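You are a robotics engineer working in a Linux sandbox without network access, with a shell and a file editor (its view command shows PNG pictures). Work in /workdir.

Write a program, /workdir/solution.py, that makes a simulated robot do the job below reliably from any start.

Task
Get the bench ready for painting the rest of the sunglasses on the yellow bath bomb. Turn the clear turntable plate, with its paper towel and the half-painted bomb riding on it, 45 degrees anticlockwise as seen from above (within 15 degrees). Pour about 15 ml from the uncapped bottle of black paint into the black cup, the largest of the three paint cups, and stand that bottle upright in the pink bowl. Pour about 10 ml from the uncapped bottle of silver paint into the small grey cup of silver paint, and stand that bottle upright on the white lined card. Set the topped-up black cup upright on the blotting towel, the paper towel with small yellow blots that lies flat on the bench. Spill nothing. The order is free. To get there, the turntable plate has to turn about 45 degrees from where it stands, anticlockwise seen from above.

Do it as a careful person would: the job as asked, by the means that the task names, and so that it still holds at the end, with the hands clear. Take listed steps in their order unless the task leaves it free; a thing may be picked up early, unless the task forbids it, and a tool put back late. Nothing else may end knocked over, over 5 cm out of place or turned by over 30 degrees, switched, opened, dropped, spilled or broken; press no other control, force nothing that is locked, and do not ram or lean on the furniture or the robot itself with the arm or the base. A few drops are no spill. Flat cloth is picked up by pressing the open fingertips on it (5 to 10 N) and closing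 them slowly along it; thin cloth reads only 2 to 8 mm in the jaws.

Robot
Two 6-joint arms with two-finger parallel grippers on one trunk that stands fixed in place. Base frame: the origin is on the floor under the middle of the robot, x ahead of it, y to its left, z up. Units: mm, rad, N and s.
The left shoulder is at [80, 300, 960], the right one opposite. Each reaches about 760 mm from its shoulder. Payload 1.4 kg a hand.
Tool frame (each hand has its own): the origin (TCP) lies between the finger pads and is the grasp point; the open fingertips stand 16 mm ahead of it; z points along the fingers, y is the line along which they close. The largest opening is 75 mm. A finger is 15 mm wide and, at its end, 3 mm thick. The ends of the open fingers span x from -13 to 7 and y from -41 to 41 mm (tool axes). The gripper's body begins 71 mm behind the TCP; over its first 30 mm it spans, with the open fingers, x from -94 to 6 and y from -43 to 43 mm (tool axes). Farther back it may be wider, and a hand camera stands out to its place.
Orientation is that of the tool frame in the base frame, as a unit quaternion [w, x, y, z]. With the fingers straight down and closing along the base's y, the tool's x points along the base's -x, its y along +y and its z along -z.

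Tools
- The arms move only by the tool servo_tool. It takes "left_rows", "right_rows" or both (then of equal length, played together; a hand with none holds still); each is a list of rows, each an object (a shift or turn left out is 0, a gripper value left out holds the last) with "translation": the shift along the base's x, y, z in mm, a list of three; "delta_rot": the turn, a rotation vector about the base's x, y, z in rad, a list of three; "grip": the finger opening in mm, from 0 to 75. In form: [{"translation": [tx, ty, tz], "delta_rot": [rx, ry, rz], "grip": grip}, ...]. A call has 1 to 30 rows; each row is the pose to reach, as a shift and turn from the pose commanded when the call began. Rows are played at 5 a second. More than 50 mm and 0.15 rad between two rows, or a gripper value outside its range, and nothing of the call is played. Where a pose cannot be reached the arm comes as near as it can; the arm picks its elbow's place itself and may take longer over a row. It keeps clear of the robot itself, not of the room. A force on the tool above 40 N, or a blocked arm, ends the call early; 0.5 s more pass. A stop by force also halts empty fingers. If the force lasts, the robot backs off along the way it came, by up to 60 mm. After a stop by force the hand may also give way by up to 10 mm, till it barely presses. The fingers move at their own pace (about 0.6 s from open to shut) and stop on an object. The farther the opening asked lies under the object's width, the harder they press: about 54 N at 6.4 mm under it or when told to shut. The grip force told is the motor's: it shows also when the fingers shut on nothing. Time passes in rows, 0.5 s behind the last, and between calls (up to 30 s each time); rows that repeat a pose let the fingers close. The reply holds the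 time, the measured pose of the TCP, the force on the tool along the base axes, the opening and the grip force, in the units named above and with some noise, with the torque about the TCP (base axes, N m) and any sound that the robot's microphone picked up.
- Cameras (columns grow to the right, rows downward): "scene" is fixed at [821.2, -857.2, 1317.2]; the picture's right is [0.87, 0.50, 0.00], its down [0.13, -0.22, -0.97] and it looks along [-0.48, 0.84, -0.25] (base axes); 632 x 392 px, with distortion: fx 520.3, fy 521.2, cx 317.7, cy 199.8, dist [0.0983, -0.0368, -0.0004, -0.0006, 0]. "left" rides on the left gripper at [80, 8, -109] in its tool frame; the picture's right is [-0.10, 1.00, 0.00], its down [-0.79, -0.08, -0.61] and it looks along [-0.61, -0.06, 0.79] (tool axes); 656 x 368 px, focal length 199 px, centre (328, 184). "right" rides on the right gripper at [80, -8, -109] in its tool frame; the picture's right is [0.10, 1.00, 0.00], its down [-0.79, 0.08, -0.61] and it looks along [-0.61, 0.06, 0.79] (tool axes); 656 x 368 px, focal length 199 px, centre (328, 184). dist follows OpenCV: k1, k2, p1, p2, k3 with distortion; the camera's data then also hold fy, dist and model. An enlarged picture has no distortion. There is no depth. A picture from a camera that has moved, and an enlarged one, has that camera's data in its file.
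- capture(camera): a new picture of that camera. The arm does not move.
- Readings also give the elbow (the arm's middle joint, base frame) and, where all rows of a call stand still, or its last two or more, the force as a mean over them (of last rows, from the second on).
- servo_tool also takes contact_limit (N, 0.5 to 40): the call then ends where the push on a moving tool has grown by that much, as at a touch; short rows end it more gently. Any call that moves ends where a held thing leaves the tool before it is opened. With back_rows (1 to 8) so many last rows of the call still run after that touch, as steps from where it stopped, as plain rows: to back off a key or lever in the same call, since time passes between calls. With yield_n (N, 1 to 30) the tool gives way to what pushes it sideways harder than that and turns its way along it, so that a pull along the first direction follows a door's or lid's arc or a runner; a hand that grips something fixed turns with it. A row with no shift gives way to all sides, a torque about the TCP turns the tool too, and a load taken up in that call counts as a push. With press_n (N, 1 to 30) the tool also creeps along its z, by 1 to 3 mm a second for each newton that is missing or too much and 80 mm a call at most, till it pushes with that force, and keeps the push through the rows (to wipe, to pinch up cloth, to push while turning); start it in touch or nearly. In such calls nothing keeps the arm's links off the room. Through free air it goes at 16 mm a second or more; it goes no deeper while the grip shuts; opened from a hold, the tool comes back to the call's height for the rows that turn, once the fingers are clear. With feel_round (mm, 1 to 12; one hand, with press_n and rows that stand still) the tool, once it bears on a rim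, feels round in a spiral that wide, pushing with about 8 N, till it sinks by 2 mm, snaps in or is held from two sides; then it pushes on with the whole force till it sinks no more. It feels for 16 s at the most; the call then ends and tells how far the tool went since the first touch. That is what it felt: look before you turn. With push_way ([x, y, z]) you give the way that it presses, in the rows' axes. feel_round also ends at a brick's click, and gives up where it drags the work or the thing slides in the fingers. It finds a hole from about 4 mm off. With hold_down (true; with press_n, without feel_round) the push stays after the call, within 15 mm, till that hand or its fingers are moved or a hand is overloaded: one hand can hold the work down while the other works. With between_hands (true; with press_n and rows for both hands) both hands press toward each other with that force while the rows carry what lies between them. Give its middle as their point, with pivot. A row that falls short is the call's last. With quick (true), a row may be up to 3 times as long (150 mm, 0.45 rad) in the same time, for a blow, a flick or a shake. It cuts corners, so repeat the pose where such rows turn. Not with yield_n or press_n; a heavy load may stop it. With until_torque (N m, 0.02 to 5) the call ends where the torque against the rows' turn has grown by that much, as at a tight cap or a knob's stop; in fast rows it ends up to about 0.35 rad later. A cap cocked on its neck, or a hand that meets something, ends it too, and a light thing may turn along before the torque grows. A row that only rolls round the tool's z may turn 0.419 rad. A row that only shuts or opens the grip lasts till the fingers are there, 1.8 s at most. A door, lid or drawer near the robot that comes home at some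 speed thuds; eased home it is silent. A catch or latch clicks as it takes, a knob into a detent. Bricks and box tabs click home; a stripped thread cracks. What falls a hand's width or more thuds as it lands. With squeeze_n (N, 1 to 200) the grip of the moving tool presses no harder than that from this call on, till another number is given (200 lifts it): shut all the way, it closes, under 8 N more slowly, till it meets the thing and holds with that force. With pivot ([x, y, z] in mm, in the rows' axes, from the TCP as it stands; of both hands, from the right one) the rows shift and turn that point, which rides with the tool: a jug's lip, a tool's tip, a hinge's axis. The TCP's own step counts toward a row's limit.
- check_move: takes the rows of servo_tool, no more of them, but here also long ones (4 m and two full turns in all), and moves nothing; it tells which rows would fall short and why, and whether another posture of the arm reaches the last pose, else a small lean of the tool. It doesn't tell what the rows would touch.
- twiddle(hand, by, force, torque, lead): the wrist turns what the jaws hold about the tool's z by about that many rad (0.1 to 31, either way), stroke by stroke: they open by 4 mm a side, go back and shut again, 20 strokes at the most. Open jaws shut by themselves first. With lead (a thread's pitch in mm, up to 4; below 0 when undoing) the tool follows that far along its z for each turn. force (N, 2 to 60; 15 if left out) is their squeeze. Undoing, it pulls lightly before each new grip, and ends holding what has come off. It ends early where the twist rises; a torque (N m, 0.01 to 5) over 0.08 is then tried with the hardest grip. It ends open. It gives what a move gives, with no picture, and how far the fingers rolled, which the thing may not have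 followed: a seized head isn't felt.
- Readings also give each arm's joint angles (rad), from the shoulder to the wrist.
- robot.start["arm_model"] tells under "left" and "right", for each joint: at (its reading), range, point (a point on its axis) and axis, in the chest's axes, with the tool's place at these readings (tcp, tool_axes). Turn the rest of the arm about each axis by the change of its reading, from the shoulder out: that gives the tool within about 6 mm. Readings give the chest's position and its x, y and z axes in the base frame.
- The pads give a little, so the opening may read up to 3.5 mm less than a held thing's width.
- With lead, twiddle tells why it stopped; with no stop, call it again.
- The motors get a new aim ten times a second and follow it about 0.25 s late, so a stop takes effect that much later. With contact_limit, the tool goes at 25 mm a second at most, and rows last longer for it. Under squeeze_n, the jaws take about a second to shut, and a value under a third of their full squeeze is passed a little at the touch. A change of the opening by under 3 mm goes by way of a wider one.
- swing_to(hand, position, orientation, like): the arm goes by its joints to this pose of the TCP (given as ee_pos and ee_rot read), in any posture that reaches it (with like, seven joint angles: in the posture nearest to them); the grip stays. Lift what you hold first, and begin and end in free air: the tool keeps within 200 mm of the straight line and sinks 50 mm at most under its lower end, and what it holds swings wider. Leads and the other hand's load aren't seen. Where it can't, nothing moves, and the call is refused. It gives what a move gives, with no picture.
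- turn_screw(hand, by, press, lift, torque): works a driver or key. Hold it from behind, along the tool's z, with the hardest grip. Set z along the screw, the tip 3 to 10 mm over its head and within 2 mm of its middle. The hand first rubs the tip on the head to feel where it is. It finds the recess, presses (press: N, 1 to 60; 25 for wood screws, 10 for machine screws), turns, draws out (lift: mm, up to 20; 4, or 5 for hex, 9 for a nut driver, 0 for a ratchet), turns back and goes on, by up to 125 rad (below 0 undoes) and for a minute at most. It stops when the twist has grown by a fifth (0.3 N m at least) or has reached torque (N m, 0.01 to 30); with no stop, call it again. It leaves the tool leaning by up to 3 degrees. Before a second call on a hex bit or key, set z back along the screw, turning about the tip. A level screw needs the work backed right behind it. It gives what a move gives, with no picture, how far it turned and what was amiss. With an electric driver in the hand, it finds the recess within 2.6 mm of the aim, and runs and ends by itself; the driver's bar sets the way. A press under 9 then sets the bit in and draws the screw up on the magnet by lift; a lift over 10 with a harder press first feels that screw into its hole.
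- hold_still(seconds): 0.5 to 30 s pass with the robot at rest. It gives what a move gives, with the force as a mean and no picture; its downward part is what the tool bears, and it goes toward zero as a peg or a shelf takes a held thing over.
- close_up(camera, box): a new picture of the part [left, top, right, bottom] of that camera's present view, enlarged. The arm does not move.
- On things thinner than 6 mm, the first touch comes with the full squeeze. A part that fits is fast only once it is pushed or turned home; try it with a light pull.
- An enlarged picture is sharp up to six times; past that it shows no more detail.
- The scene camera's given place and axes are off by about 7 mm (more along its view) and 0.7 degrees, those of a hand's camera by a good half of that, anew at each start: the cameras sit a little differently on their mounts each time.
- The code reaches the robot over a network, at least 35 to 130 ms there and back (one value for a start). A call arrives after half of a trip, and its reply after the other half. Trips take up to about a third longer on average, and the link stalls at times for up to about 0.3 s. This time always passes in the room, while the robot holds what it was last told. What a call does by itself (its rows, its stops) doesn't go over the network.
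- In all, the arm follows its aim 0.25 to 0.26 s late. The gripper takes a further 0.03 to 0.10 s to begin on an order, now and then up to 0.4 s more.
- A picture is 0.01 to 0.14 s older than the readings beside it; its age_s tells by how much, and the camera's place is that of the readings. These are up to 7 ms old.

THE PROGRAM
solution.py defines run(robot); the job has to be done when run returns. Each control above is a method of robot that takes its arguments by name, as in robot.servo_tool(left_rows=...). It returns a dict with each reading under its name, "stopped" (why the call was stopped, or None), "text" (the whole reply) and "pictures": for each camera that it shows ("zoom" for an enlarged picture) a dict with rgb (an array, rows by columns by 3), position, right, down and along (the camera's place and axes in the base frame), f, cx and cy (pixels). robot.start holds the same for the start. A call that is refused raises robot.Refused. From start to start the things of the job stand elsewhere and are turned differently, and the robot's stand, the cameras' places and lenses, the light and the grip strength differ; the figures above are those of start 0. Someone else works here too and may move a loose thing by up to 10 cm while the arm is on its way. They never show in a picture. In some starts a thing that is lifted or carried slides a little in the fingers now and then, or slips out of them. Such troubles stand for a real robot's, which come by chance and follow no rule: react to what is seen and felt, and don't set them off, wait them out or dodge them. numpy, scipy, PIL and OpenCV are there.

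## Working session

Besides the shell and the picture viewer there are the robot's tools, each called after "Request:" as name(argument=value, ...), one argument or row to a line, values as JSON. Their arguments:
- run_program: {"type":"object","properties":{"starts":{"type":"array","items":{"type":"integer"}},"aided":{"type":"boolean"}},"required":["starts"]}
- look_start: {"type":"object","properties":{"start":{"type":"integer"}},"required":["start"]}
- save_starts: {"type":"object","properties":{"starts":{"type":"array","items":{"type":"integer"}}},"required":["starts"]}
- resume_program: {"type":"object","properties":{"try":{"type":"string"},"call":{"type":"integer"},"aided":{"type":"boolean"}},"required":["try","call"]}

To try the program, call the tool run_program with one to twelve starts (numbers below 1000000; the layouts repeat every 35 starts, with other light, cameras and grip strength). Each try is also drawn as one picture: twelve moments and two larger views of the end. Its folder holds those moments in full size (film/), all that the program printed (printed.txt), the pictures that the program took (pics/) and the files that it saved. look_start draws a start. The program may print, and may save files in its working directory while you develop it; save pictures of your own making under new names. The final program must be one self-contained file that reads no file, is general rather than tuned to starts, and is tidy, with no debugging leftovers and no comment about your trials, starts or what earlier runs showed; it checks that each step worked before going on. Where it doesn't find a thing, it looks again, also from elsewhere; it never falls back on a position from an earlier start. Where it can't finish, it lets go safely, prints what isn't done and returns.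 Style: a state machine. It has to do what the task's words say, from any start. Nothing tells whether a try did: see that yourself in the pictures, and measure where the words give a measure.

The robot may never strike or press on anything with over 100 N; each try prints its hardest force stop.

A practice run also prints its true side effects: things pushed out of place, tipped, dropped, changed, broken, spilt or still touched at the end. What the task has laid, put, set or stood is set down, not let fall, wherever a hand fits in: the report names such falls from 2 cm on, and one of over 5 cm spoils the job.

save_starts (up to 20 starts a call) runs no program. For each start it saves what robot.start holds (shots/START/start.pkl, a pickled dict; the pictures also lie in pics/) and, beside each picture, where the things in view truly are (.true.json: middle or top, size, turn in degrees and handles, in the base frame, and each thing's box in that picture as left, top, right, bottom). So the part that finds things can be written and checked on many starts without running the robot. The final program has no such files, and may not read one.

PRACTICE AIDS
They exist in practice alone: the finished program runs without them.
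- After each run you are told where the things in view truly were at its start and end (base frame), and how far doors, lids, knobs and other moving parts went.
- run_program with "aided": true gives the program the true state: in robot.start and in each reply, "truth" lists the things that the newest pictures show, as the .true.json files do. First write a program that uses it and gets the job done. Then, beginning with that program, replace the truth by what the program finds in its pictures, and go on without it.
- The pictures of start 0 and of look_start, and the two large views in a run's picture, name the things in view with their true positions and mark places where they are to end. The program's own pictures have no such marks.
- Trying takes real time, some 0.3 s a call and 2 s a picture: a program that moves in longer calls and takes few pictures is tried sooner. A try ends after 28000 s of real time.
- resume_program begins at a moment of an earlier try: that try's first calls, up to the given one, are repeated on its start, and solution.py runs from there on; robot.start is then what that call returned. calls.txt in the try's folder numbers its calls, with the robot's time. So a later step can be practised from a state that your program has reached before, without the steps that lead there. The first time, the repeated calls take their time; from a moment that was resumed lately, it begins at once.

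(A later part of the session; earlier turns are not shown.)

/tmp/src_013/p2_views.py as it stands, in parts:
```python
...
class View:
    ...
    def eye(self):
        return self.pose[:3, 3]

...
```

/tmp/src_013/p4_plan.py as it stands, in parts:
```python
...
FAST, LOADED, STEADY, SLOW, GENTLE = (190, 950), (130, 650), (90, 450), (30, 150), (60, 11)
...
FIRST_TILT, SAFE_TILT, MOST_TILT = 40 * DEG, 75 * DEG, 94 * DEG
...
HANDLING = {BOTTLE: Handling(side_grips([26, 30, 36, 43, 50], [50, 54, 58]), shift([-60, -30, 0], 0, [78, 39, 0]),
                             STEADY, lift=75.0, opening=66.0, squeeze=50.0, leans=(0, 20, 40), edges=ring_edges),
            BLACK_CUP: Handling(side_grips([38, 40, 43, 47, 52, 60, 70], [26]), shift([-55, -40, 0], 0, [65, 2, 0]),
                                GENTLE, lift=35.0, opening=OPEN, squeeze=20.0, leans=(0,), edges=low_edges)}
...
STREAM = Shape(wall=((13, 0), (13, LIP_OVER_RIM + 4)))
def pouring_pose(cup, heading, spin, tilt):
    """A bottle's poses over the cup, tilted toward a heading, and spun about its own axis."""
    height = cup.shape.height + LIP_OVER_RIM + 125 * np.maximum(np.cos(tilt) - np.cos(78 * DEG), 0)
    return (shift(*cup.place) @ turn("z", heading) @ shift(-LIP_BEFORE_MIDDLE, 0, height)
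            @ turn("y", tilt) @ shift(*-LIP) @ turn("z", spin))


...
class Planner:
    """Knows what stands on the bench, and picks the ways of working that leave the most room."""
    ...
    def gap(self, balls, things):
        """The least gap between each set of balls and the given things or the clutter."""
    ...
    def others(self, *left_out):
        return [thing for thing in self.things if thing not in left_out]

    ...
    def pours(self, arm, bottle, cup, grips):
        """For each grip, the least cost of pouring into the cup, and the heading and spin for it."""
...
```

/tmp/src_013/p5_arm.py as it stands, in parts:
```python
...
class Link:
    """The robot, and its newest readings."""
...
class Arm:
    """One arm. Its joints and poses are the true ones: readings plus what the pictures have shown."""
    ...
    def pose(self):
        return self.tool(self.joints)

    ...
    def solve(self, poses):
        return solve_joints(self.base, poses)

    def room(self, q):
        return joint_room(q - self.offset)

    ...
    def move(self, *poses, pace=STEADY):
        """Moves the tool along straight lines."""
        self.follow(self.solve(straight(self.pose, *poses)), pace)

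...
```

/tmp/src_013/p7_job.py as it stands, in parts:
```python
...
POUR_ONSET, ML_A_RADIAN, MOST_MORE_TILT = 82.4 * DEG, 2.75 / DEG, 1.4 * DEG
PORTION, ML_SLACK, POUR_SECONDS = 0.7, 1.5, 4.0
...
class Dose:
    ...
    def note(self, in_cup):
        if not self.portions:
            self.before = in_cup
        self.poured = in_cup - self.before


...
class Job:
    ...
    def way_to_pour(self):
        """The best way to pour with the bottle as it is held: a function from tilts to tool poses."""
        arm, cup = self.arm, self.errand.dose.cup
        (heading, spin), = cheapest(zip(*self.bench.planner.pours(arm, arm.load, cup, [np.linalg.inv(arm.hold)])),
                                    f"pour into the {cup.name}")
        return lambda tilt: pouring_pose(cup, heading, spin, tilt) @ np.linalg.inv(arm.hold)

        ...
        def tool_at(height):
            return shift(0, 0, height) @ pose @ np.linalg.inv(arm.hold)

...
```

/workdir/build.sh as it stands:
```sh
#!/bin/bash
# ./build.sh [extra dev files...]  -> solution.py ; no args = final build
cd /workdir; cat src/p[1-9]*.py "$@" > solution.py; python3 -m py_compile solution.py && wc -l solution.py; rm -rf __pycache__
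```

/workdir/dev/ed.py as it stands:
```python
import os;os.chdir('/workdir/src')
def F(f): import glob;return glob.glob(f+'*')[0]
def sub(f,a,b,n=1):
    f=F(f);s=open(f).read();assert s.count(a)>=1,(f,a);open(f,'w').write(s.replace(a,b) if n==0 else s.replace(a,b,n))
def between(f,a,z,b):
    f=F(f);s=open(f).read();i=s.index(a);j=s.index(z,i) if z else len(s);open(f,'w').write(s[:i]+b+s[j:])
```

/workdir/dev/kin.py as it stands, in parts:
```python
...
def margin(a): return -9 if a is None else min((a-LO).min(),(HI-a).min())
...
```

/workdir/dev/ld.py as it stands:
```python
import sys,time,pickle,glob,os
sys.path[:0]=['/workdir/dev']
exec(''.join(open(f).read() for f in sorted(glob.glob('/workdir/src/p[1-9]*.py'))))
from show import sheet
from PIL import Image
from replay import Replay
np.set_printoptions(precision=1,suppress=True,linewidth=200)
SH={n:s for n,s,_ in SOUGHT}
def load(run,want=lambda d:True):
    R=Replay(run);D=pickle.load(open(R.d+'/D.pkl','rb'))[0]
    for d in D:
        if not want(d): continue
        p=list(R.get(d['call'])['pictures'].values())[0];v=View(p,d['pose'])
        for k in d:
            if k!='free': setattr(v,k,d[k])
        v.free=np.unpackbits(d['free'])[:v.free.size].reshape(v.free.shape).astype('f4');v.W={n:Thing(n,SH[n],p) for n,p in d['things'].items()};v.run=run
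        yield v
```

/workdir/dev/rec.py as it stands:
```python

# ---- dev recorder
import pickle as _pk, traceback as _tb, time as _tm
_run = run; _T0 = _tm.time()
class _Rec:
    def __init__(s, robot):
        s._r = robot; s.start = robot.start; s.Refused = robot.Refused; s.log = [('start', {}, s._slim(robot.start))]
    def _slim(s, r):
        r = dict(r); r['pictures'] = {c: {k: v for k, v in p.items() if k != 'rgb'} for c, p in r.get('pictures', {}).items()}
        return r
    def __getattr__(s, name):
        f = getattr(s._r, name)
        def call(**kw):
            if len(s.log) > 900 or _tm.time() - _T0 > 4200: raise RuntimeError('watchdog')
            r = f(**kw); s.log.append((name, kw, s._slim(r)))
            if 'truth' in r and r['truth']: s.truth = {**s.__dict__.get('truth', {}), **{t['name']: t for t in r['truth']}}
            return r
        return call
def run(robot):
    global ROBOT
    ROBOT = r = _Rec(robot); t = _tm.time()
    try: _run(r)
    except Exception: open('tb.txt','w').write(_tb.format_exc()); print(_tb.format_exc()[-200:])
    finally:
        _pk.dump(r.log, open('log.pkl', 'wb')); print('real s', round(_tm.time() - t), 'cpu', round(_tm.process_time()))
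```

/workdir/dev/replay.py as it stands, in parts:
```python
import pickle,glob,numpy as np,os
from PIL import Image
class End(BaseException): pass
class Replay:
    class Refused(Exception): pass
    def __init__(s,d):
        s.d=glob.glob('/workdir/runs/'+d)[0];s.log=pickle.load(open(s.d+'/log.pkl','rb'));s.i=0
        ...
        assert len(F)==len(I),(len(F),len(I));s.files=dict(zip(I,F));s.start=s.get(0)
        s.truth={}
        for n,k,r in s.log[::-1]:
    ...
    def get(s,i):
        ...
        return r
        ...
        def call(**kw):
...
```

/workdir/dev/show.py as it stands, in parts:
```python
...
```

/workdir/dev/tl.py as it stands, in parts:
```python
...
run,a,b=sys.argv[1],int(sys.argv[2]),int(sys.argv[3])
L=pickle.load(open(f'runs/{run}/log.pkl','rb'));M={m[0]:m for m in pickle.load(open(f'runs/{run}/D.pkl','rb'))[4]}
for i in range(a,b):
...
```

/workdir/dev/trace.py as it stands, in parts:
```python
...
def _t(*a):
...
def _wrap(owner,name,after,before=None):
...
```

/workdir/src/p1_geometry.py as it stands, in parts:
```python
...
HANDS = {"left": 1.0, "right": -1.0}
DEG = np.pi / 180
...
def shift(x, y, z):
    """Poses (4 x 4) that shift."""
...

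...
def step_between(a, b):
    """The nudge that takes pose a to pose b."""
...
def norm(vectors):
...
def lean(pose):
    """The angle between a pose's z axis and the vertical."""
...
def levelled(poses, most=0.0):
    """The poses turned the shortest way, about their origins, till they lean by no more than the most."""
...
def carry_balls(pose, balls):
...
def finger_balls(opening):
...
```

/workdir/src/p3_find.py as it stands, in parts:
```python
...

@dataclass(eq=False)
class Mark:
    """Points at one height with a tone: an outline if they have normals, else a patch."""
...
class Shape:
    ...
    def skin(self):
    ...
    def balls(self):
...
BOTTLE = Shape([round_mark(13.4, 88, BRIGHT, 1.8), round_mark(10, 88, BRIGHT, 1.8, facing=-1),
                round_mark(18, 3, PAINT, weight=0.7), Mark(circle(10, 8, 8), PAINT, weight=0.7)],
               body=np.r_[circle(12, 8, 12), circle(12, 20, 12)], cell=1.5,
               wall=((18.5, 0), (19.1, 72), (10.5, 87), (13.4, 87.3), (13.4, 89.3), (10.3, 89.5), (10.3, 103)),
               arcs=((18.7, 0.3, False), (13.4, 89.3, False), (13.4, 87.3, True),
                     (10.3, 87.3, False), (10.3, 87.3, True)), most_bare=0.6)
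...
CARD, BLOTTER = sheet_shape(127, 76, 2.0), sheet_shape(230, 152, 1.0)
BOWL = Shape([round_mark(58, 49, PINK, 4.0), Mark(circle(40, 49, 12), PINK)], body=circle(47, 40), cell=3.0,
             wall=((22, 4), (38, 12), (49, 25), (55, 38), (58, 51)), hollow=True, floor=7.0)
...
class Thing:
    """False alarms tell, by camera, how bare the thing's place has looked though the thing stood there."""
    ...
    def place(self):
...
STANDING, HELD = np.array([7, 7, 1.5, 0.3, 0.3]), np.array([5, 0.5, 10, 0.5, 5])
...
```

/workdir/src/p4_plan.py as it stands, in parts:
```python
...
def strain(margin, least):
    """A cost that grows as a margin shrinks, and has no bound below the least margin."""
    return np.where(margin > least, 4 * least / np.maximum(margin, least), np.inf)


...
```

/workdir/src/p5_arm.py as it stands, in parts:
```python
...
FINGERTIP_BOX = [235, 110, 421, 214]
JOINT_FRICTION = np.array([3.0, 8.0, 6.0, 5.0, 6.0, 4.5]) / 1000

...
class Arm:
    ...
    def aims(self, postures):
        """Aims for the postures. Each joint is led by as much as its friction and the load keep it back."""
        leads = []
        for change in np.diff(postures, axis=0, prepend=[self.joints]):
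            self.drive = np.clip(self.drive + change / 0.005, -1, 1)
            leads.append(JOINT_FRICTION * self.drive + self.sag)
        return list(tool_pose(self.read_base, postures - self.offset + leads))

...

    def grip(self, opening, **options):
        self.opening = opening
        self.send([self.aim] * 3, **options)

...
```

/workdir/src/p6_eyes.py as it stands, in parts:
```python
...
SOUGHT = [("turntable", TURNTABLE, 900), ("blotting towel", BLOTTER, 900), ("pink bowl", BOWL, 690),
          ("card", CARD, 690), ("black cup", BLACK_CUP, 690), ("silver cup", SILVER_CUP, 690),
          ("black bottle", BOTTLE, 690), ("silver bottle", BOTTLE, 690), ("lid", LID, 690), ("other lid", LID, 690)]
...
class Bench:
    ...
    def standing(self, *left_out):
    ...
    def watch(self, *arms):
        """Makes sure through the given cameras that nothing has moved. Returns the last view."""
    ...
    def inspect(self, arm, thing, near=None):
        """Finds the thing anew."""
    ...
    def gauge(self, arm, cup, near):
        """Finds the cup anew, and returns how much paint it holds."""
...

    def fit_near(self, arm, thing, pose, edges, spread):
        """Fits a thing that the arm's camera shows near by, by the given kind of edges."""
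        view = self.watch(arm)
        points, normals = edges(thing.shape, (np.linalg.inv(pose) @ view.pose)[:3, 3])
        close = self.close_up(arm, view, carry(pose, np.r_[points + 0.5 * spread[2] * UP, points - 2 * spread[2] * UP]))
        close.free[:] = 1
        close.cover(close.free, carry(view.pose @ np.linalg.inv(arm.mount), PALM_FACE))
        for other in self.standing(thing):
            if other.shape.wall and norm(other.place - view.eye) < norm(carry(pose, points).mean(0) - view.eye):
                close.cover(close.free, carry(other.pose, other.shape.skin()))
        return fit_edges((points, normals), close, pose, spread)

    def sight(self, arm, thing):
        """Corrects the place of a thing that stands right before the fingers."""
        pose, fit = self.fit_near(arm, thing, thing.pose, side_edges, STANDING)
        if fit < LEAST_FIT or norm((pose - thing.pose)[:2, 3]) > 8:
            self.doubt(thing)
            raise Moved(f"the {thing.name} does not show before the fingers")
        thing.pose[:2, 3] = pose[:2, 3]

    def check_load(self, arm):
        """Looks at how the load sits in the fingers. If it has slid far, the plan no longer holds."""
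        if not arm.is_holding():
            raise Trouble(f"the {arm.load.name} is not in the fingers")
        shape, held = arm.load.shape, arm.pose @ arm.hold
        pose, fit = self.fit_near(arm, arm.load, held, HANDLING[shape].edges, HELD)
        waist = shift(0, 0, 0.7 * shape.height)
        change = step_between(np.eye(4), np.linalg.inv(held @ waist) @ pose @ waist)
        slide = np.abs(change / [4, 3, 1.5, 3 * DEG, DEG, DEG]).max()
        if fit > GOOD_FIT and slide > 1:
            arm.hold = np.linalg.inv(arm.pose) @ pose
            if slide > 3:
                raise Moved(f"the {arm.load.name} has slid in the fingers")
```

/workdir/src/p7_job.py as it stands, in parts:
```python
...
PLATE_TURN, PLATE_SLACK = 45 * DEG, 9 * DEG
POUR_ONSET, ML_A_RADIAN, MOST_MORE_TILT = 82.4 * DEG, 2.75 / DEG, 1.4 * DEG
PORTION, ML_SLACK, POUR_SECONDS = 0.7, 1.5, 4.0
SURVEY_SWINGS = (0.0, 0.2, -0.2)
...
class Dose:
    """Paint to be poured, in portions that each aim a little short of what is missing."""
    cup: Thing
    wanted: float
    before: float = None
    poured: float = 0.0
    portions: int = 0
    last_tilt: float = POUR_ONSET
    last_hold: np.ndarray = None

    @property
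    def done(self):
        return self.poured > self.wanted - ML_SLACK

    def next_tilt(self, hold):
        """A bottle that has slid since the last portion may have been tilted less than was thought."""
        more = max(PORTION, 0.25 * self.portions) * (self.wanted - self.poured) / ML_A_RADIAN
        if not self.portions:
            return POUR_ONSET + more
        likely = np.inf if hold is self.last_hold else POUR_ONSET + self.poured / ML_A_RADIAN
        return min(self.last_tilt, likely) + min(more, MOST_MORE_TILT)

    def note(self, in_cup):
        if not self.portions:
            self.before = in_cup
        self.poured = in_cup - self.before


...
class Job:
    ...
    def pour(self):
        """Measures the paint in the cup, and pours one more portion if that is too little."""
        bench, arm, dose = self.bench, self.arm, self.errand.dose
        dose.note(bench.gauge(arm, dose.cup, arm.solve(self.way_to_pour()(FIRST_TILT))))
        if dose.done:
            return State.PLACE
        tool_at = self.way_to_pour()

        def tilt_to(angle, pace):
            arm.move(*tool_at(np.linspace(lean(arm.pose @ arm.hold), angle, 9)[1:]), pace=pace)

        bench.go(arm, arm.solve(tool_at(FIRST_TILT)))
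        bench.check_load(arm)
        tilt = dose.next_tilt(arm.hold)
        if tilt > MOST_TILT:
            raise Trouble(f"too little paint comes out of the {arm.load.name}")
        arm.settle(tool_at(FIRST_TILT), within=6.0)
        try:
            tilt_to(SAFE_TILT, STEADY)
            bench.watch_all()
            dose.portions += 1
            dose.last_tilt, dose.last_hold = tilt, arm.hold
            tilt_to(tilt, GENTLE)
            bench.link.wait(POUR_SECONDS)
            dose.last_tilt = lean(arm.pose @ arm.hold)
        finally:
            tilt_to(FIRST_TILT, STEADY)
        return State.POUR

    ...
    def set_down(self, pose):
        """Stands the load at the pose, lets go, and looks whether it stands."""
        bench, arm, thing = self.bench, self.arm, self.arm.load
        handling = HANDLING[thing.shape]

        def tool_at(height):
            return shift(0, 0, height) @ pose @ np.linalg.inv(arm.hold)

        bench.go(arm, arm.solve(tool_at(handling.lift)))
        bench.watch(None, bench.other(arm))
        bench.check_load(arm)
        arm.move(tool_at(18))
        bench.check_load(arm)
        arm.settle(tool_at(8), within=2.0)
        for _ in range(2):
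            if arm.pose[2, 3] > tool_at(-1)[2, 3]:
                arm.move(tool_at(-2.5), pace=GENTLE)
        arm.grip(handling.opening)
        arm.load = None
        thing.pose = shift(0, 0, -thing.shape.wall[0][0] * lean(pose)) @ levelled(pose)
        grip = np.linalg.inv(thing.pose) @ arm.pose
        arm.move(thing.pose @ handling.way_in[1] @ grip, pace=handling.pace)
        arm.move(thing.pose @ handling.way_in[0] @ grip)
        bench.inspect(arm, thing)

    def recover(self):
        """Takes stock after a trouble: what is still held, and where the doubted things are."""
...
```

View /workdir/v/a.png

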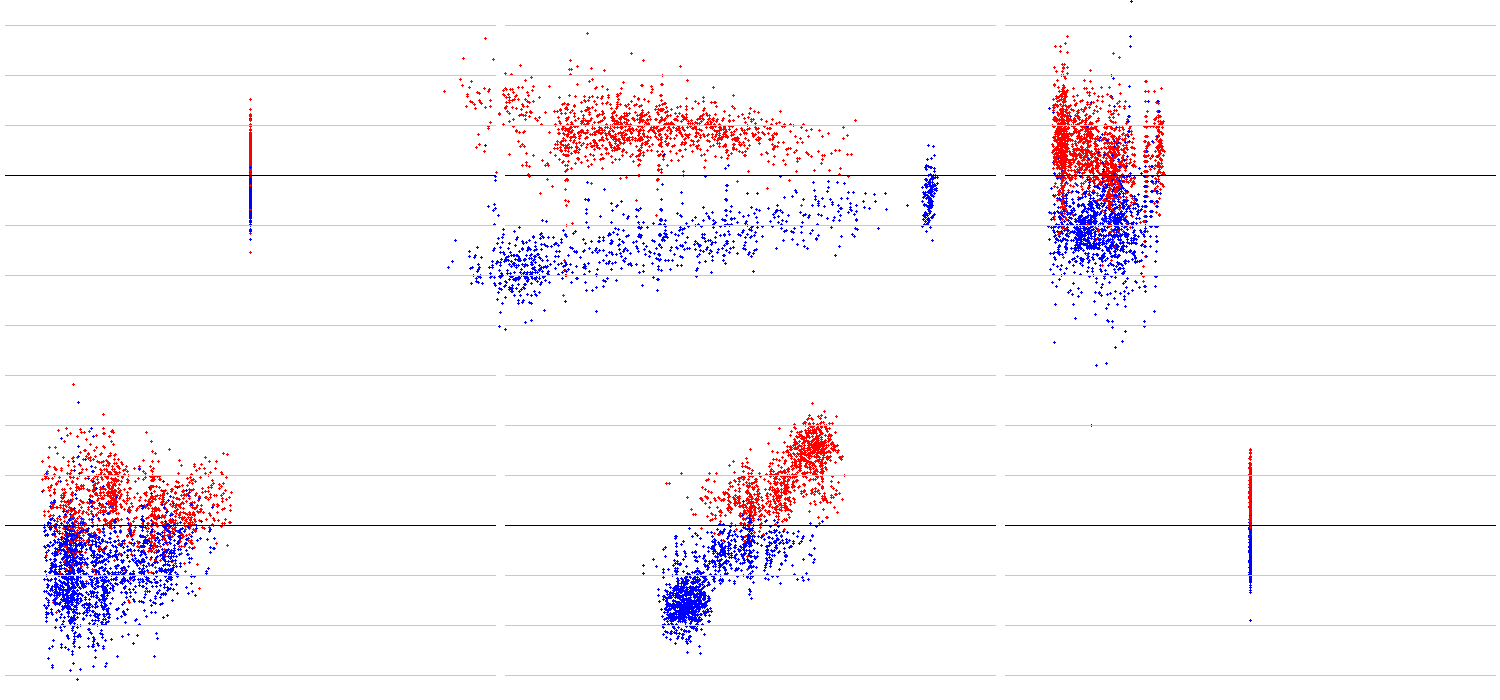

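```bash
cd /workdir; cat > dev/fr7.py <<'EOF'
import sys;sys.path[:0]=['/workdir/dev']
from fr6 import *
R=pickle.load(open('/tmp/fr.pkl','rb'))
for slow in (1,0):
  for j in range(6):
    X=[];Y=[]
    for run,C in R:
        for i,hh,Q,q0,q1 in C:
            x=q0[j]
            for q in Q[:,j]: x=np.clip(x,q-.02,q+.02)
            s=(Q[-1,j]-x)/.02
            if (len(Q)<8 and abs(q1[j]-q0[j])>.006) if slow else (len(Q)>=8 and abs(s)>.99 and np.ptp(Q[:,j])>.05):
                s=np.sign(s) if len(Q)>=8 else np.sign(q1[j]-q0[j]);t=np.sin(q1[1]);X.append([1,s,s*t,t]);Y.append(Q[-1,j]-q1[j])
    X,Y=np.array(X),np.array(Y)*1e3
    c=least_squares(lambda c:X@c-Y,np.zeros(4),loss='soft_l1',f_scale=2).x;print('slow',slow,'j',j,len(Y),'%s ±%.1f'%(c,1.5*np.median(abs(Y-X@c))))
    if j==1:
        for lo in np.arange(-.4,1,.2):
            m=(X[:,3]>lo)&(X[:,3]<lo+.2);print('   %.1f'%lo,[ (int((m&(X[:,1]==s)).sum()),np.percentile(Y[m&(X[:,1]==s)],[10,50,90])) for s in (1,-1) if (m&(X[:,1]==s)).any()])
EOF
OMP_NUM_THREADS=1 python3 dev/fr7.py
```

```text
slow 1 j 0 1039 [-0.1  3.2  1.4  0.5] ±1.4
slow 1 j 1 1424 [-2.7  9.8  6.6 -2.1] ±3.5
   -0.4 [(27, array([-0.3,  3.7,  8.5])), (2, array([-4.5, -3.1, -1.8]))]
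   -0.2 [(60, array([ 2.1,  7.3, 10.3])), (8, array([-13.9, -10.8,  -7.1]))]
   0.0 [(105, array([ 5.3,  7.9, 11.2])), (39, array([-17. , -14.3, -10.2]))]
   0.2 [(102, array([ 5.6,  9.6, 12.9])), (47, array([-18.8, -16.2, -12.6]))]
   0.4 [(340, array([ 5.5,  9.1, 13.3])), (11, array([-20.1, -17.9, -14. ]))]
   0.6 [(367, array([ 4.7,  9.7, 15. ])), (232, array([-24. , -19.1, -13.9]))]
   0.8 [(26, array([ 9.4, 12.7, 15.7])), (50, array([-21. , -17.8,  -9.5]))]
slow 1 j 2 1629 [-3.6  8.3 -2.7  2.5] ±5.7
slow 1 j 3 1724 [-2.2  5.8 -2.3 -0.7] ±6.5
slow 1 j 4 1327 [ 2.2  8.4 11.3 -4.2] ±4.4
slow 1 j 5 671 [-0.8  2.9  0.7  2.3] ±3.2
slow 0 j 0 1683 [-0.   3.4  0.5  0.4] ±2.2
slow 0 j 1 1595 [-0.8  8.5  7.  -3.5] ±4.0
   -0.4 [(17, array([1.7, 4.2, 8.6])), (63, array([-12.1,  -6.8,  -3.4]))]
   -0.2 [(71, array([ 2.7,  7.1, 10.6])), (48, array([-13.2,  -9.7,  -5.1]))]
   0.0 [(132, array([ 5. ,  8.9, 12.2])), (121, array([-15.3,  -9.8,  -5. ]))]
   0.2 [(123, array([ 5.4,  9.6, 13.4])), (93, array([-17. , -12.3,  -8.3]))]
   0.4 [(356, array([ 3.5,  9. , 14.7])), (191, array([-19.9, -14. ,  -7. ]))]
   0.6 [(127, array([-1.8,  9. , 17.6])), (47, array([-21.5, -17.8, -11.8]))]
   0.8 [(25, array([ 5.7, 14.9, 18.9])), (8, array([-19.1, -10.2,  -0.8]))]
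slow 0 j 2 1858 [-2.8  7.  -1.9 -0.3] ±6.3
slow 0 j 3 1706 [-1.3  7.  -1.8 -1.2] ±6.1
slow 0 j 4 1364 [ 0.1  6.5  1.3 -1.8] ±4.1
slow 0 j 5 1512 [-0.2  5.1 -0.3  0.1] ±3.4
```

```bash
cd /workdir; cat > dev/sd.py <<'EOF'
# set-downs: true height of the thing over its final one in the last calls, sink of the tool on opening, lowest finger afterwards
exec(open('/workdir/dev/ld.py').read())
TN={'black cup':'black paint cup','black bottle':'black paint bottle','silver bottle':'silver paint bottle'}
for rd in sorted(glob.glob('runs/'+sys.argv[1])):
    L=pickle.load(open(f'{rd}/log.pkl','rb'));M=pickle.load(open(f'{rd}/D.pkl','rb'))[4];o=[]
    for k,m in enumerate(M[:-1]):
        if m[4] and not M[k+1][4]:
            z=[{t['name']:t for t in L[x[0]][2].get('truth') or []}.get(TN[m[4]],{'centre':[0,0,0]})['centre'] for x in M[k-4:k+1]];z=np.array(z)
            low=min((lambda f:(f[:,2]-f[:,3]).min())(carry_balls(x[2],np.concatenate(finger_balls(75)))) for x in M[k:k+9])-900
            o.append('%s %s xy%.0f sink %.0f%s'%(m[4][0]+m[4].split()[1][0],(z[:-1,2]-z[-1,2]).astype(int),norm(z[-1,:2]-z[0,:2]),M[k-1][2][2,3]-m[2][2,3],' low %.0f'%low if 'cup' in m[4] else ''))
    print(rd[5:],' | '.join(o))
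EOF
OMP_NUM_THREADS=1 python3 dev/sd.py '01[34]*' | cut -c1-250
```

```text
013_start13 sb [13  6  0  0] xy4 sink -0 | bb [13  9  1  1] xy2 sink 1 | bc [10  0  0  0] xy3 sink 0 low 5
013_start14 sb [8 1 0 0] xy3 sink -0 | bb [9 3 1 1] xy3 sink -1 | bc [6 9 2 0] xy3 sink -0 low 10
013_start15 sb [0 0 0 0] xy0 sink 0 | bb [0 0 0 0] xy0 sink 1 | bc [ 7 10  1  1] xy3 sink 1 low 10
013_start16 sb [13  7  0  0] xy3 sink 0 | bb [16  8  1  1] xy7 sink 1 | bc [8 3 0 0] xy2 sink 0 low 6
013_start17 sb [11  8  1  1] xy5 sink -1 | sb [7 2 0 0] xy4 sink 3 | bb [9 4 1 1] xy5 sink 0 | bc [7 1 0 0] xy3 sink 0 low 9
013_start18 sb [16  8  0  0] xy4 sink 0 | bb [8 3 1 1] xy3 sink 4 | bc [13  9  1  1] xy1 sink -0 low 12
013_start19 sb [6 1 0 0] xy6 sink 3 | bb [16  8  1  1] xy5 sink 1 | bb [13  6  1  1] xy6 sink 3 | bb [8 3 1 1] xy4 sink 4 | bc [7 1 0 0] xy3 sink 1 low 8
013_start20 sb [18  6  0  0] xy4 sink 3 | bb [14  8  1  1] xy3 sink 2 | bc [12  9  0  0] xy2 sink -0 low 6
013_start21 sb [7 1 0 0] xy4 sink 2 | bb [18 10  6  1] xy17 sink -0 | bb [9 6 1 1] xy6 sink 7 | bc [14  9  3  2] xy1 sink 0 low 5
013_start22 sb [17  7  0  0] xy2 sink 3 | bb [17  8  0  1] xy4 sink 2 | bc [14  5  1  1] xy1 sink 2 low 7
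013_start23 sb [7 2 0 0] xy4 sink 3 | bb [17  7  1  1] xy3 sink 1 | bc [15  6  1  0] xy2 sink 1 low 5
013_start24 sb [7 2 0 0] xy3 sink 1 | bb [18  8  2  1] xy1 sink -1 | bc [6 7 1 0] xy3 sink 0 low 6
014_start25 sb [16  7  0  0] xy5 sink 2 | bb [16  7  1  1] xy3 sink 0 | bb [12  8  1  1] xy3 sink 4 | bc [10  6  0  0] xy3 sink 1 low 3
014_start27 sb [12  7  0  0] xy5 sink 1 | bb [18  9  1  1] xy5 sink 2 | bc [10  4  0  0] xy1 sink -2 low 11
014_start29 sb [17  7  0  0] xy2 sink 2 | bb [73 18 10  1] xy9 sink -1 | bc [3 7 0 0] xy1 sink -1 low 12
014_start30 sb [8 2 0 0] xy3 sink -0 | bb [15  8  1  1] xy3 sink 0 | bc [11  1  1  0] xy0 sink -0 low 11
014_start31 sb [14  7  0  0] xy2 sink 2 | bb [9 2 1 1] xy3 sink 2 | bc [10  7  0  0] xy4 sink 0 low 8
014_start32 sb [7 2 0 0] xy5 sink 3 | bb [8 2 1 1] xy5 sink 1 | bc [10  4  2  0] xy12 sink 1 low 7
014_start33 sb [13  6  0  0] xy9 sink 1 | bb [13  8  1  1] xy2 sink 2 | bc [7 9 3 2] xy1 sink 1 low 8
014_start34 sb [10  3  1  1] xy1 sink -1 | sb [9 3 1 1] xy2 sink 2 | bb [10  5  0  1] xy4 sink 4 | bc [8 1 0 0] xy3 sink 6 low 2 | bc [9 5 2 0] xy1 sink 0 low 5 | sb [17  6  0  0] xy4 sink 3
014_start37 sb [13  7  0  0] xy4 sink 0 | bb [18  7  1  0] xy1 sink 2 | bc [11  3  1  0] xy14 sink 1 low 3
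014_start40 sb [8 4 0 0] xy5 sink 2 | bb [10  5  0  1] xy3 sink 2 | bc [8 8 4 1] xy1 sink 0 low 8
014_start50 sb [9 6 0 0] xy4 sink 2 | bb [9 2 1 1] xy1 sink 0 | bc [9 5 1 1] xy2 sink 0 low 7
014_start59 sb [18  9  0  0] xy4 sink -0 | bb [13  8  1  1] xy2 sink 0 | bc [10  8  0  1] xy1 sink -1 low 8
```

```bash
cd /workdir; cat dev/dry.py; cat > /tmp/q.py <<'EOF'
exec(open('/workdir/dev/ld.py').read())
run='014_start34';D,tex,clut,cal,M=pickle.load(open(f'runs/{run}/D.pkl','rb'));R=Replay(run)
class Rb: start=R.get(0)
for call in (85,92,148,156):
    d=[x for x in D if x['call']<=call and x['load']][-1]
    arm=Arm(Link(Rb),d['hand']);arm.base,arm.offset,arm.mount=cal[list(HANDS).index(d['hand'])]
    W={n:Thing(n,SH[n],p) for n,p in d['things'].items()};P=Planner(list(W.values()),clut);b,cup=W['silver bottle'],W['silver cup']
    g=np.linalg.inv(d['hold']);c,hs=P.pours(arm,b,cup,[g]);print(call,d['hand'],c,hs/DEG,g[:3,3])
    if not np.isfinite(c[0]): continue
    s=pouring_pose(cup,*hs[0],np.linspace(FIRST_TILT,MOST_TILT,5));q=arm.solve(s@g);B=arm.balls(q,38)
    print(' room',arm.room(q)*100,'bench',(B[...,2]-1.25*B[...,3]).min(-1)-900,'things',P.gap(B,P.others(b)),'stream',P.gap(B,[Thing("stream", STREAM, shift(0, 0, cup.shape.height) @ cup.pose)]),'bottle',P.gap(carry_balls(s,BOTTLE.balls),P.others(b,cup)))
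EOF
OMP_NUM_THREADS=1 python3 /tmp/q.py
```

```text
exec(open('/workdir/dev/ld.py').read())
run=sys.argv[1];R=Replay(run);D,tex,cl,cal=pickle.load(open(R.d+'/D.pkl','rb'))[:4]
j=Job(R);B=j.bench;B.link.reply=dict(B.link.reply);N=[0,0]
def setq(a,q):
    s=HANDS[a.hand];B.link.reply[a.hand+'_joint angles']=[-s*q[0],q[1],0,q[2]+np.pi/2,q[3]+np.pi/2,s*q[4]+np.pi/2,s*q[5]]
def play(aims,**k):
    for a,own in aims.items():
        st=step_between(np.array([a.aim]+own[:-1]),np.array(own));assert len(own)<=30 and norm(st[:,:3]).max()<50 and norm(st[:,3:]).max()<.15,(len(own),norm(st[:,:3]).max(),norm(st[:,3:]).max())
        a.aim=own[-1];q=solve_joints(a.read_base,a.aim);setq(a,np.clip(a.read_joints,q-JOINT_FRICTION*1.2,q+JOINT_FRICTION*1.2));B.link.reply[a.hand+'_width']=a.opening or (37 if a.load else 0)
    N[0]+=1;N[1]+=len(own)/5+.5
B.link.play=play;B.link.wait=lambda s:0
def survey(swing):
    for a,c in zip(B.arms,cal): a.base,a.offset,a.mount=c;setq(a,PARKED-a.offset);a.aim=a.read_pose
def find(v):
    B.things={n:Thing(n,SH[n],p.copy()) for n,p in D[0]['things'].items()};B.planner=Planner(list(B.things.values()),cl)
B.survey=survey;B.find_things=find;B.view=lambda a=None:None;B.watch=lambda *a:None;B.sight=lambda *a:0;B.check_load=lambda a:False
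def looks(arm,t,near):
    B.go(arm,next(B.planner.lookouts(arm,t,near)));yield 1
B.looks=looks
B.gauge=lambda arm,cup,near:(next(looks(arm,cup,near)),max(0,j.errand.dose.last_tilt/DEG-82.7)*2.9)[1]
f=cheapest
def cheapest(o,w):
    o=list(o);r=f(o,w);print(w,'%.1f'%min(x[0] for x in o),[x.hand for x in r if isinstance(x,Arm)],(turn('z',-yaw(B.things['turntable'].pose))@r[0])[:3,[2,0]].T.round(2).tolist() if 'push' in w else '',end='; ');return r
j.run();print(N)
85 right [3.6] [[110. 320.]] [ 0.9  0.  50.9]
 room [44.3 42.7 44.2 44.3 35.8] bench [55.7 47.8 33.8 22.5 25. ] things [35.7 27.5 18.6  5.3  8.2] stream [22.  19.6  8.2  4.2  4.5] bottle [97.8 97.1 96.6 93.6 93.3]
92 right [3.6] [[110. 320.]] [ 0.9  0.  50.9]
 room [42.9 41.2 42.6 42.7 33.7] bench [55.4 47.8 33.8 22.5 25. ] things [35.7 27.5 18.6  5.3  8.2] stream [22.  19.6  8.2  4.2  4.5] bottle [97.8 97.1 96.6 92.6 92.3]
148 right [3.7] [[110. 320.]] [ 0.6  0.  52. ]
 room [42.5 40.7 42.1 42.1 33.1] bench [55.4 48.7 34.5 22.9 25.3] things [36.5 27.8 18.9  5.4  8.5] stream [22.2 19.7  8.2  4.1  4.3] bottle [97.8 97.1 96.6 92.6 92.3]
156 right [inf] [[0. 0.]] [ 2.2  0.3 52. ]
```

```bash
cd /workdir; cp -r src /tmp/src_014; cat > /tmp/e.py <<'EOF'
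exec(open('/workdir/dev/ed.py').read())
sub('p5','JOINT_FRICTION = np.array([3.0, 8.0, 6.0, 5.0, 6.0, 4.5]) / 1000','''# How far friction keeps each joint back, and how much farther as the arm reaches out.
JOINT_FRICTION, REACH_FRICTION = np.array([[3.0, 8.5, 6.0, 5.0, 6.0, 4.5], [1.0, 6.5, 0.0, 0.0, 0.0, 0.0]]) / 1000''')
sub('p5','''        for change in np.diff(postures, axis=0, prepend=[self.joints]):
            self.drive = np.clip(self.drive + change / 0.005, -1, 1)
            leads.append(JOINT_FRICTION * self.drive + self.sag)
''','''        for last, q in zip([self.joints, *postures], postures):
            self.drive = np.clip(self.drive + (q - last) / 0.005, -1, 1)
            leads.append((JOINT_FRICTION + REACH_FRICTION * np.sin(q[1])) * self.drive + self.sag)
''')
sub('p5','''    def grip(self, opening, **options):''','''    def touch_down(self, goal):
        """Lowers the load till it stands, which is about at the goal. What holds it back there is no sag."""
        sag = self.sag
        for _ in range(2):
            if self.pose[2, 3] > goal[2, 3] + 1.5:
                self.move(shift(0, 0, -2.5) @ goal, pace=GENTLE)
        self.sag = sag

    def grip(self, opening, **options):''')
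between('p7','''        for _ in range(2):
            if arm.pose[2, 3] > tool_at(-1)''','''        bench.inspect(arm, thing)

    def recover''','''        arm.touch_down(tool_at(0))
        thing.pose = shift(0, 0, -thing.shape.wall[0][0] * lean(pose)) @ levelled(pose)
        grip = np.linalg.inv(thing.pose) @ arm.pose
        arm.grip(handling.opening)
        arm.load = None
        arm.move(*thing.pose @ handling.way_in[:0:-1] @ grip, pace=handling.pace)
        arm.move(thing.pose @ handling.way_in[0] @ grip)
''')
sub('p4','''    """A cost that grows as a margin shrinks, and has no bound below the least margin."""
    return np.where(margin > least, 4 * least / np.maximum(margin, least), np.inf)''','''    """A cost that grows as a margin shrinks, steeply below the least that is wanted, and has no bound below half of that."""
    tight = least / np.maximum(margin, least / 2)
    return np.where(tight < 2, 4 * np.maximum(tight, tight ** 3), np.inf)''')
sub('p7','POUR_ONSET, ML_A_RADIAN, MOST_MORE_TILT = 82.4 * DEG, 2.75 / DEG, 1.4 * DEG\nPORTION, ML_SLACK, POUR_SECONDS = 0.7, 1.5, 4.0','PORTION, ML_SLACK, MOST_MORE_TILT, POUR_SECONDS = 0.75, 1.5, 1.5 * DEG, 4.0')
sub('p7','''@dataclass(eq=False)
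class Dose:''','''def tilt_for(poured):
    """The tilt at which about so many millilitres have run out of a bottle."""
    return np.interp(poured, (0, 7.3, 10.5, 20), (83, 85, 86.2, 90.8)) * DEG


@dataclass(eq=False)
class Dose:''')
sub('p7','last_tilt: float = POUR_ONSET','last_tilt: float = 0.0')
between('p7','        more = max(PORTION, 0.25','    def note','''        aim = tilt_for(self.poured + max(PORTION, 0.3 * self.portions) * (self.wanted - self.poured))
        if not self.portions:
            return aim
        likely = tilt_for(self.poured)
        last = self.last_tilt if hold is self.last_hold else min(self.last_tilt, likely)
        return last + min(aim - likely, MOST_MORE_TILT)

''')
sub('p7','''        dose.note(bench.gauge(arm, dose.cup, arm.solve(self.way_to_pour()(FIRST_TILT))))
''','''        near = arm.joints if dose.portions else arm.solve(self.way_to_pour()(FIRST_TILT))
        dose.note(bench.gauge(arm, dose.cup, near))
''')
EOF
python3 /tmp/e.py; grep -n "edges held\|DOSE black" runs/014_start32/trace.txt | sed -n 5,40p | cut -c1-120
```

```text
126:130 202.6   edges held [-0.5 -0.7 -0.  -0.2 -0.  -0. ] 0.94
163:162 244.4   edges held [-2.7 -0.2 -0.2  0.   0.1 -0. ] 0.93
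170:165 249.6 DOSE black cup 0.00 at 82.40 next 86.22
173:168 256.0   edges held [-3.2 -1.  -2.4 -0.2  1.5  0. ] 0.89
187:183 282.5 DOSE black cup 7.33 at 86.05 next 87.45
190:186 286.3   edges held [ 1.   1.3 -0.6 -0.3 -0.1 -0. ] 0.90
204:202 314.6 DOSE black cup 11.37 at 87.34 next 88.26
207:205 318.5   edges held [ 0.1  1.  -1.9 -0.3 -0.3 -0. ] 0.90
221:221 349.3 DOSE black cup 11.59 at 87.41 next 88.34
224:224 355.7   edges held [-1.7 -0.2 -2.5 -0.1  0.4  0. ] 0.89
238:240 386.6 DOSE black cup 11.81 at 87.46 next 88.62
241:243 393.0   edges held [-1.4  0.6 -2.   0.6  0.8 -0. ] 0.88
255:259 424.0 DOSE black cup 12.03 at 87.88 next 89.24
258:262 430.5   edges held [-2.3 -0.9 -2.8 -0.3  0.6  0. ] 0.88
272:278 461.6 DOSE black cup 12.03 at 87.70 next 89.10
275:281 468.0   edges held [-1.9 -0.1 -3.2  0.1  0.4 -0. ] 0.88
289:297 499.2 DOSE black cup 12.24 at 88.06 next 89.46
292:300 505.6   edges held [-2.3  0.1 -3.2  0.2  0.8 -0. ] 0.88
306:316 536.4 DOSE black cup 12.91 at 88.36 next 89.76
309:319 542.7   edges held [-1.5 -0.8 -2.3 -0.   0.6  0. ] 0.87
323:335 570.8 DOSE black cup 13.13 at 88.39 next 89.79
326:338 574.5   edges held [ 0.5  3.2 -0.4  0.9 -0.7  0. ] 0.89
340:355 604.2 DOSE black cup 14.25 at 89.74 next 90.43
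351:363 613.0   edges held [-3.9  0.3 -1.7  0.4  0.1 -0. ] 0.95
354:366 616.8   edges held [-0.1  0.8 -0.5  0.1 -0.1  0. ] 0.95
392:402 663.4   edges held [ 1.8 -0.3  0.  -0.1 -1.4 -0. ] 0.97
403:410 674.0   edges held [ 1.3  0.9 -2.3 -0.9  2.2  0. ] 0.92
406:413 677.5   edges held [-1.2  0.6 -0.   0.4 -0.4  0. ] 0.95
```

```bash
cd /workdir; cat > /tmp/e.py <<'EOF'
exec(open('/workdir/dev/ed.py').read())
sub('p6','''    def fit_near(self, arm, thing, pose, edges, spread):
        """Fits a thing that the arm's camera shows near by, by the given kind of edges."""
        view = self.watch(arm)
''','''    def fit_near(self, arm, thing, edges):
        """Fits a thing that the arm's camera shows near by, by the given kind of edges."""
        view = self.watch(arm)
        pose, spread = (arm.pose @ arm.hold, HELD) if thing is arm.load else (thing.pose, STANDING)
''')
sub('p6','self.fit_near(arm, thing, thing.pose, side_edges, STANDING)','self.fit_near(arm, thing, side_edges)')
between('p6','        shape, held = arm.load.shape','        slide = ','''        pose, fit = self.fit_near(arm, arm.load, HANDLING[arm.load.shape].edges)
        hold, waist = np.linalg.inv(arm.pose) @ pose, shift(0, 0, 0.7 * arm.load.shape.height)
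        change = step_between(np.eye(4), np.linalg.inv(arm.hold @ waist) @ hold @ waist)
''')
sub('p6','            arm.hold = np.linalg.inv(arm.pose) @ pose\n','            arm.hold = hold\n')
EOF
python3 /tmp/e.py; sed -n '/def fit_near/,$p' src/p6*; cat dev/h5.py
```

```text
    def fit_near(self, arm, thing, edges):
        """Fits a thing that the arm's camera shows near by, by the given kind of edges."""
        view = self.watch(arm)
        pose, spread = (arm.pose @ arm.hold, HELD) if thing is arm.load else (thing.pose, STANDING)
        points, normals = edges(thing.shape, (np.linalg.inv(pose) @ view.pose)[:3, 3])
        close = self.close_up(arm, view, carry(pose, np.r_[points + 0.5 * spread[2] * UP, points - 2 * spread[2] * UP]))
        close.free[:] = 1
        close.cover(close.free, carry(view.pose @ np.linalg.inv(arm.mount), PALM_FACE))
        for other in self.standing(thing):
            if other.shape.wall and norm(other.place - view.eye) < norm(carry(pose, points).mean(0) - view.eye):
                close.cover(close.free, carry(other.pose, other.shape.skin()))
        return fit_edges((points, normals), close, pose, spread)

    def sight(self, arm, thing):
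        """Corrects the place of a thing that stands right before the fingers."""
        pose, fit = self.fit_near(arm, thing, side_edges)
        if fit < LEAST_FIT or norm((pose - thing.pose)[:2, 3]) > 8:
            self.doubt(thing)
            raise Moved(f"the {thing.name} does not show before the fingers")
        thing.pose[:2, 3] = pose[:2, 3]

    def check_load(self, arm):
        """Looks at how the load sits in the fingers. If it has slid far, the plan no longer holds."""
        if not arm.is_holding():
            raise Trouble(f"the {arm.load.name} is not in the fingers")
        pose, fit = self.fit_near(arm, arm.load, HANDLING[arm.load.shape].edges)
        hold, waist = np.linalg.inv(arm.pose) @ pose, shift(0, 0, 0.7 * arm.load.shape.height)
        change = step_between(np.eye(4), np.linalg.inv(arm.hold @ waist) @ hold @ waist)
        slide = np.abs(change / [4, 3, 1.5, 3 * DEG, DEG, DEG]).max()
        if fit > GOOD_FIT and slide > 1:
            arm.hold = hold
            if slide > 3:
                raise Moved(f"the {arm.load.name} has slid in the fingers")

# re-run held fits with masks; optional perturbation of the believed hold
exec(open('/workdir/dev/ld.py').read())
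def mask(v,name,pose,points):
    v.free[:]=1;v.cover(v.free,carry(v.pose@np.linalg.inv(v.mount),PALM_FACE))
    for n,o in v.W.items():
        if n!=name and o.shape.wall and norm(o.place-v.eye)<norm(carry(pose,points).mean(0)-v.eye): v.cover(v.free,carry(o.pose,o.shape.skin()))
mode=sys.argv[1];rot,dz=map(float,sys.argv[2].split(','))
for run in sys.argv[3:]:
    T=open(f'runs/{run}/trace.txt').read().split('\n');C={int(l.split()[0]) for l in T if 'edges '+mode in l}
    h=None;print('\n',run,end=' ')
    for v in load(run,lambda d:d['tag']=='close'):
        if not v.held: h=None
        if v.call not in C: continue
        if mode=='held':
            if h is None: h=v.hold;print('\n ',v.load,end=': ')
            p=v.tool@h;sh=SH[v.load];E=HANDLING[sh].edges;sp=HELD;name=v.load
            if lean(p)>1: continue
            p0=v.tool@turn('y',rot*DEG)@h@shift(0,0,dz)
        else:
            t=min([v.W[n] for n in ('black bottle','silver bottle','black cup')],key=lambda t:norm(v.project(carry(t.pose,[[0,0,t.shape.height/2]]))[0]-v.size/2));p0=p=t.pose;sh=t.shape;E=side_edges;sp=STANDING;name=t.name
        ed=E(sh,(np.linalg.inv(p0)@v.pose)[:3,3]);mask(v,name,p0,ed[0])
        pose,fit=fit_edges(ed,v,p0,sp)
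        g=shift(0,0,.7*sh.height);c=step_between(np.eye(4),np.linalg.inv(p@g)@pose@g)
        print('%d%s:%.0f,%.0f,%.1f(%d)'%(v.call,'t'*int(lean(p)>.5),c[0],c[2] if mode=='held' else c[1],c[4]/DEG,fit*100),end=' ')
```

```bash
cd /workdir; cat > dev/fake.py <<'EOF'

# ---- dev: falsify the believed places, to exercise the handling of moved things
_rng=None;_faked=set()
def _fake(B,t,why):
    global _rng
    if _rng is None: _rng=np.random.default_rng(int(B.link.robot.start['pictures']['scene']['rgb'].sum()))
    if (t.name,why) in _faked: return
    _faked.add((t.name,why))
    if _rng.random()>.55: return
    for _ in range(200):
        d=_rng.choice([14,22,35,60,80,100]);a=_rng.random()*6.283;p=shift(d*np.cos(a),d*np.sin(a),0)@t.pose
        big=lambda o:norm(o.shape.skin()[:,:2]).max()
        front=B.things['turntable'].place[0]-472
        if front+t.shape.radius+10<p[0,3]<front+270 and all(norm((p[:3,3]-o.place)[:2])>big(t)+big(o)+8 for o in B.standing(t)):
            t.pose=p;_t('!! FAKE',t.name,why,d);print('FAKE',t.name,why,d);return
_wrap(Job,'pick',None,lambda j:_fake(j.bench,j.errand.thing,'pick'))
_wrap(Bench,'gauge',lambda r,B,a,c,n:_fake(B,c,'pour'))
_wrap(Bench,'inspect',lambda r,B,a,t,*x:x and t.shape in (CARD,BOWL) and _fake(B,t,'place'))
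EOF
./build.sh dev/trace.py dev/fake.py dev/rec.py; sed -i 's/max(0,j.errand.dose.last_tilt\/DEG-82.7)\*2.9/max(0,j.errand.dose.last_tilt\/DEG-82.4)*2.6/' dev/dry.py; for s in 34 37; do OMP_NUM_THREADS=1 timeout 500 python3 dev/dry.py 014_start$s 2>&1 | tail -8 & done; wait
```

```text
1899 solution.py
push the plate 2.7 ['left'] [[0.72, -0.56, -0.41], [-0.67, -0.7, -0.24]]; handle the silver bottle 13.7 ['right'] ; pour into the silver cup 3.1 [] ; pour into the silver cup 3.1 [] ; pour into the silver cup 3.1 [] ; handle the black bottle 15.3 ['left'] ; pour into the black cup 3.2 [] ; pour into the black cup 3.2 [] ; pour into the black cup 3.2 [] ; handle the black cup 10.9 ['left'] ; The bench is ready for painting.
[132, 272.99999999999994]
push the plate 1.2 ['right'] [[0.86, -0.11, -0.5], [-0.13, -0.99, -0.0]]; handle the silver bottle 13.0 ['right'] ; pour into the silver cup 3.5 [] ; pour into the silver cup 3.5 [] ; pour into the silver cup 3.5 [] ; handle the black bottle 15.1 ['left'] ; pour into the black cup 2.5 [] ; pour into the black cup 2.5 [] ; pour into the black cup 2.5 [] ; handle the black cup 8.5 ['left'] ; The bench is ready for painting.
[127, 266.70000000000005]
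```

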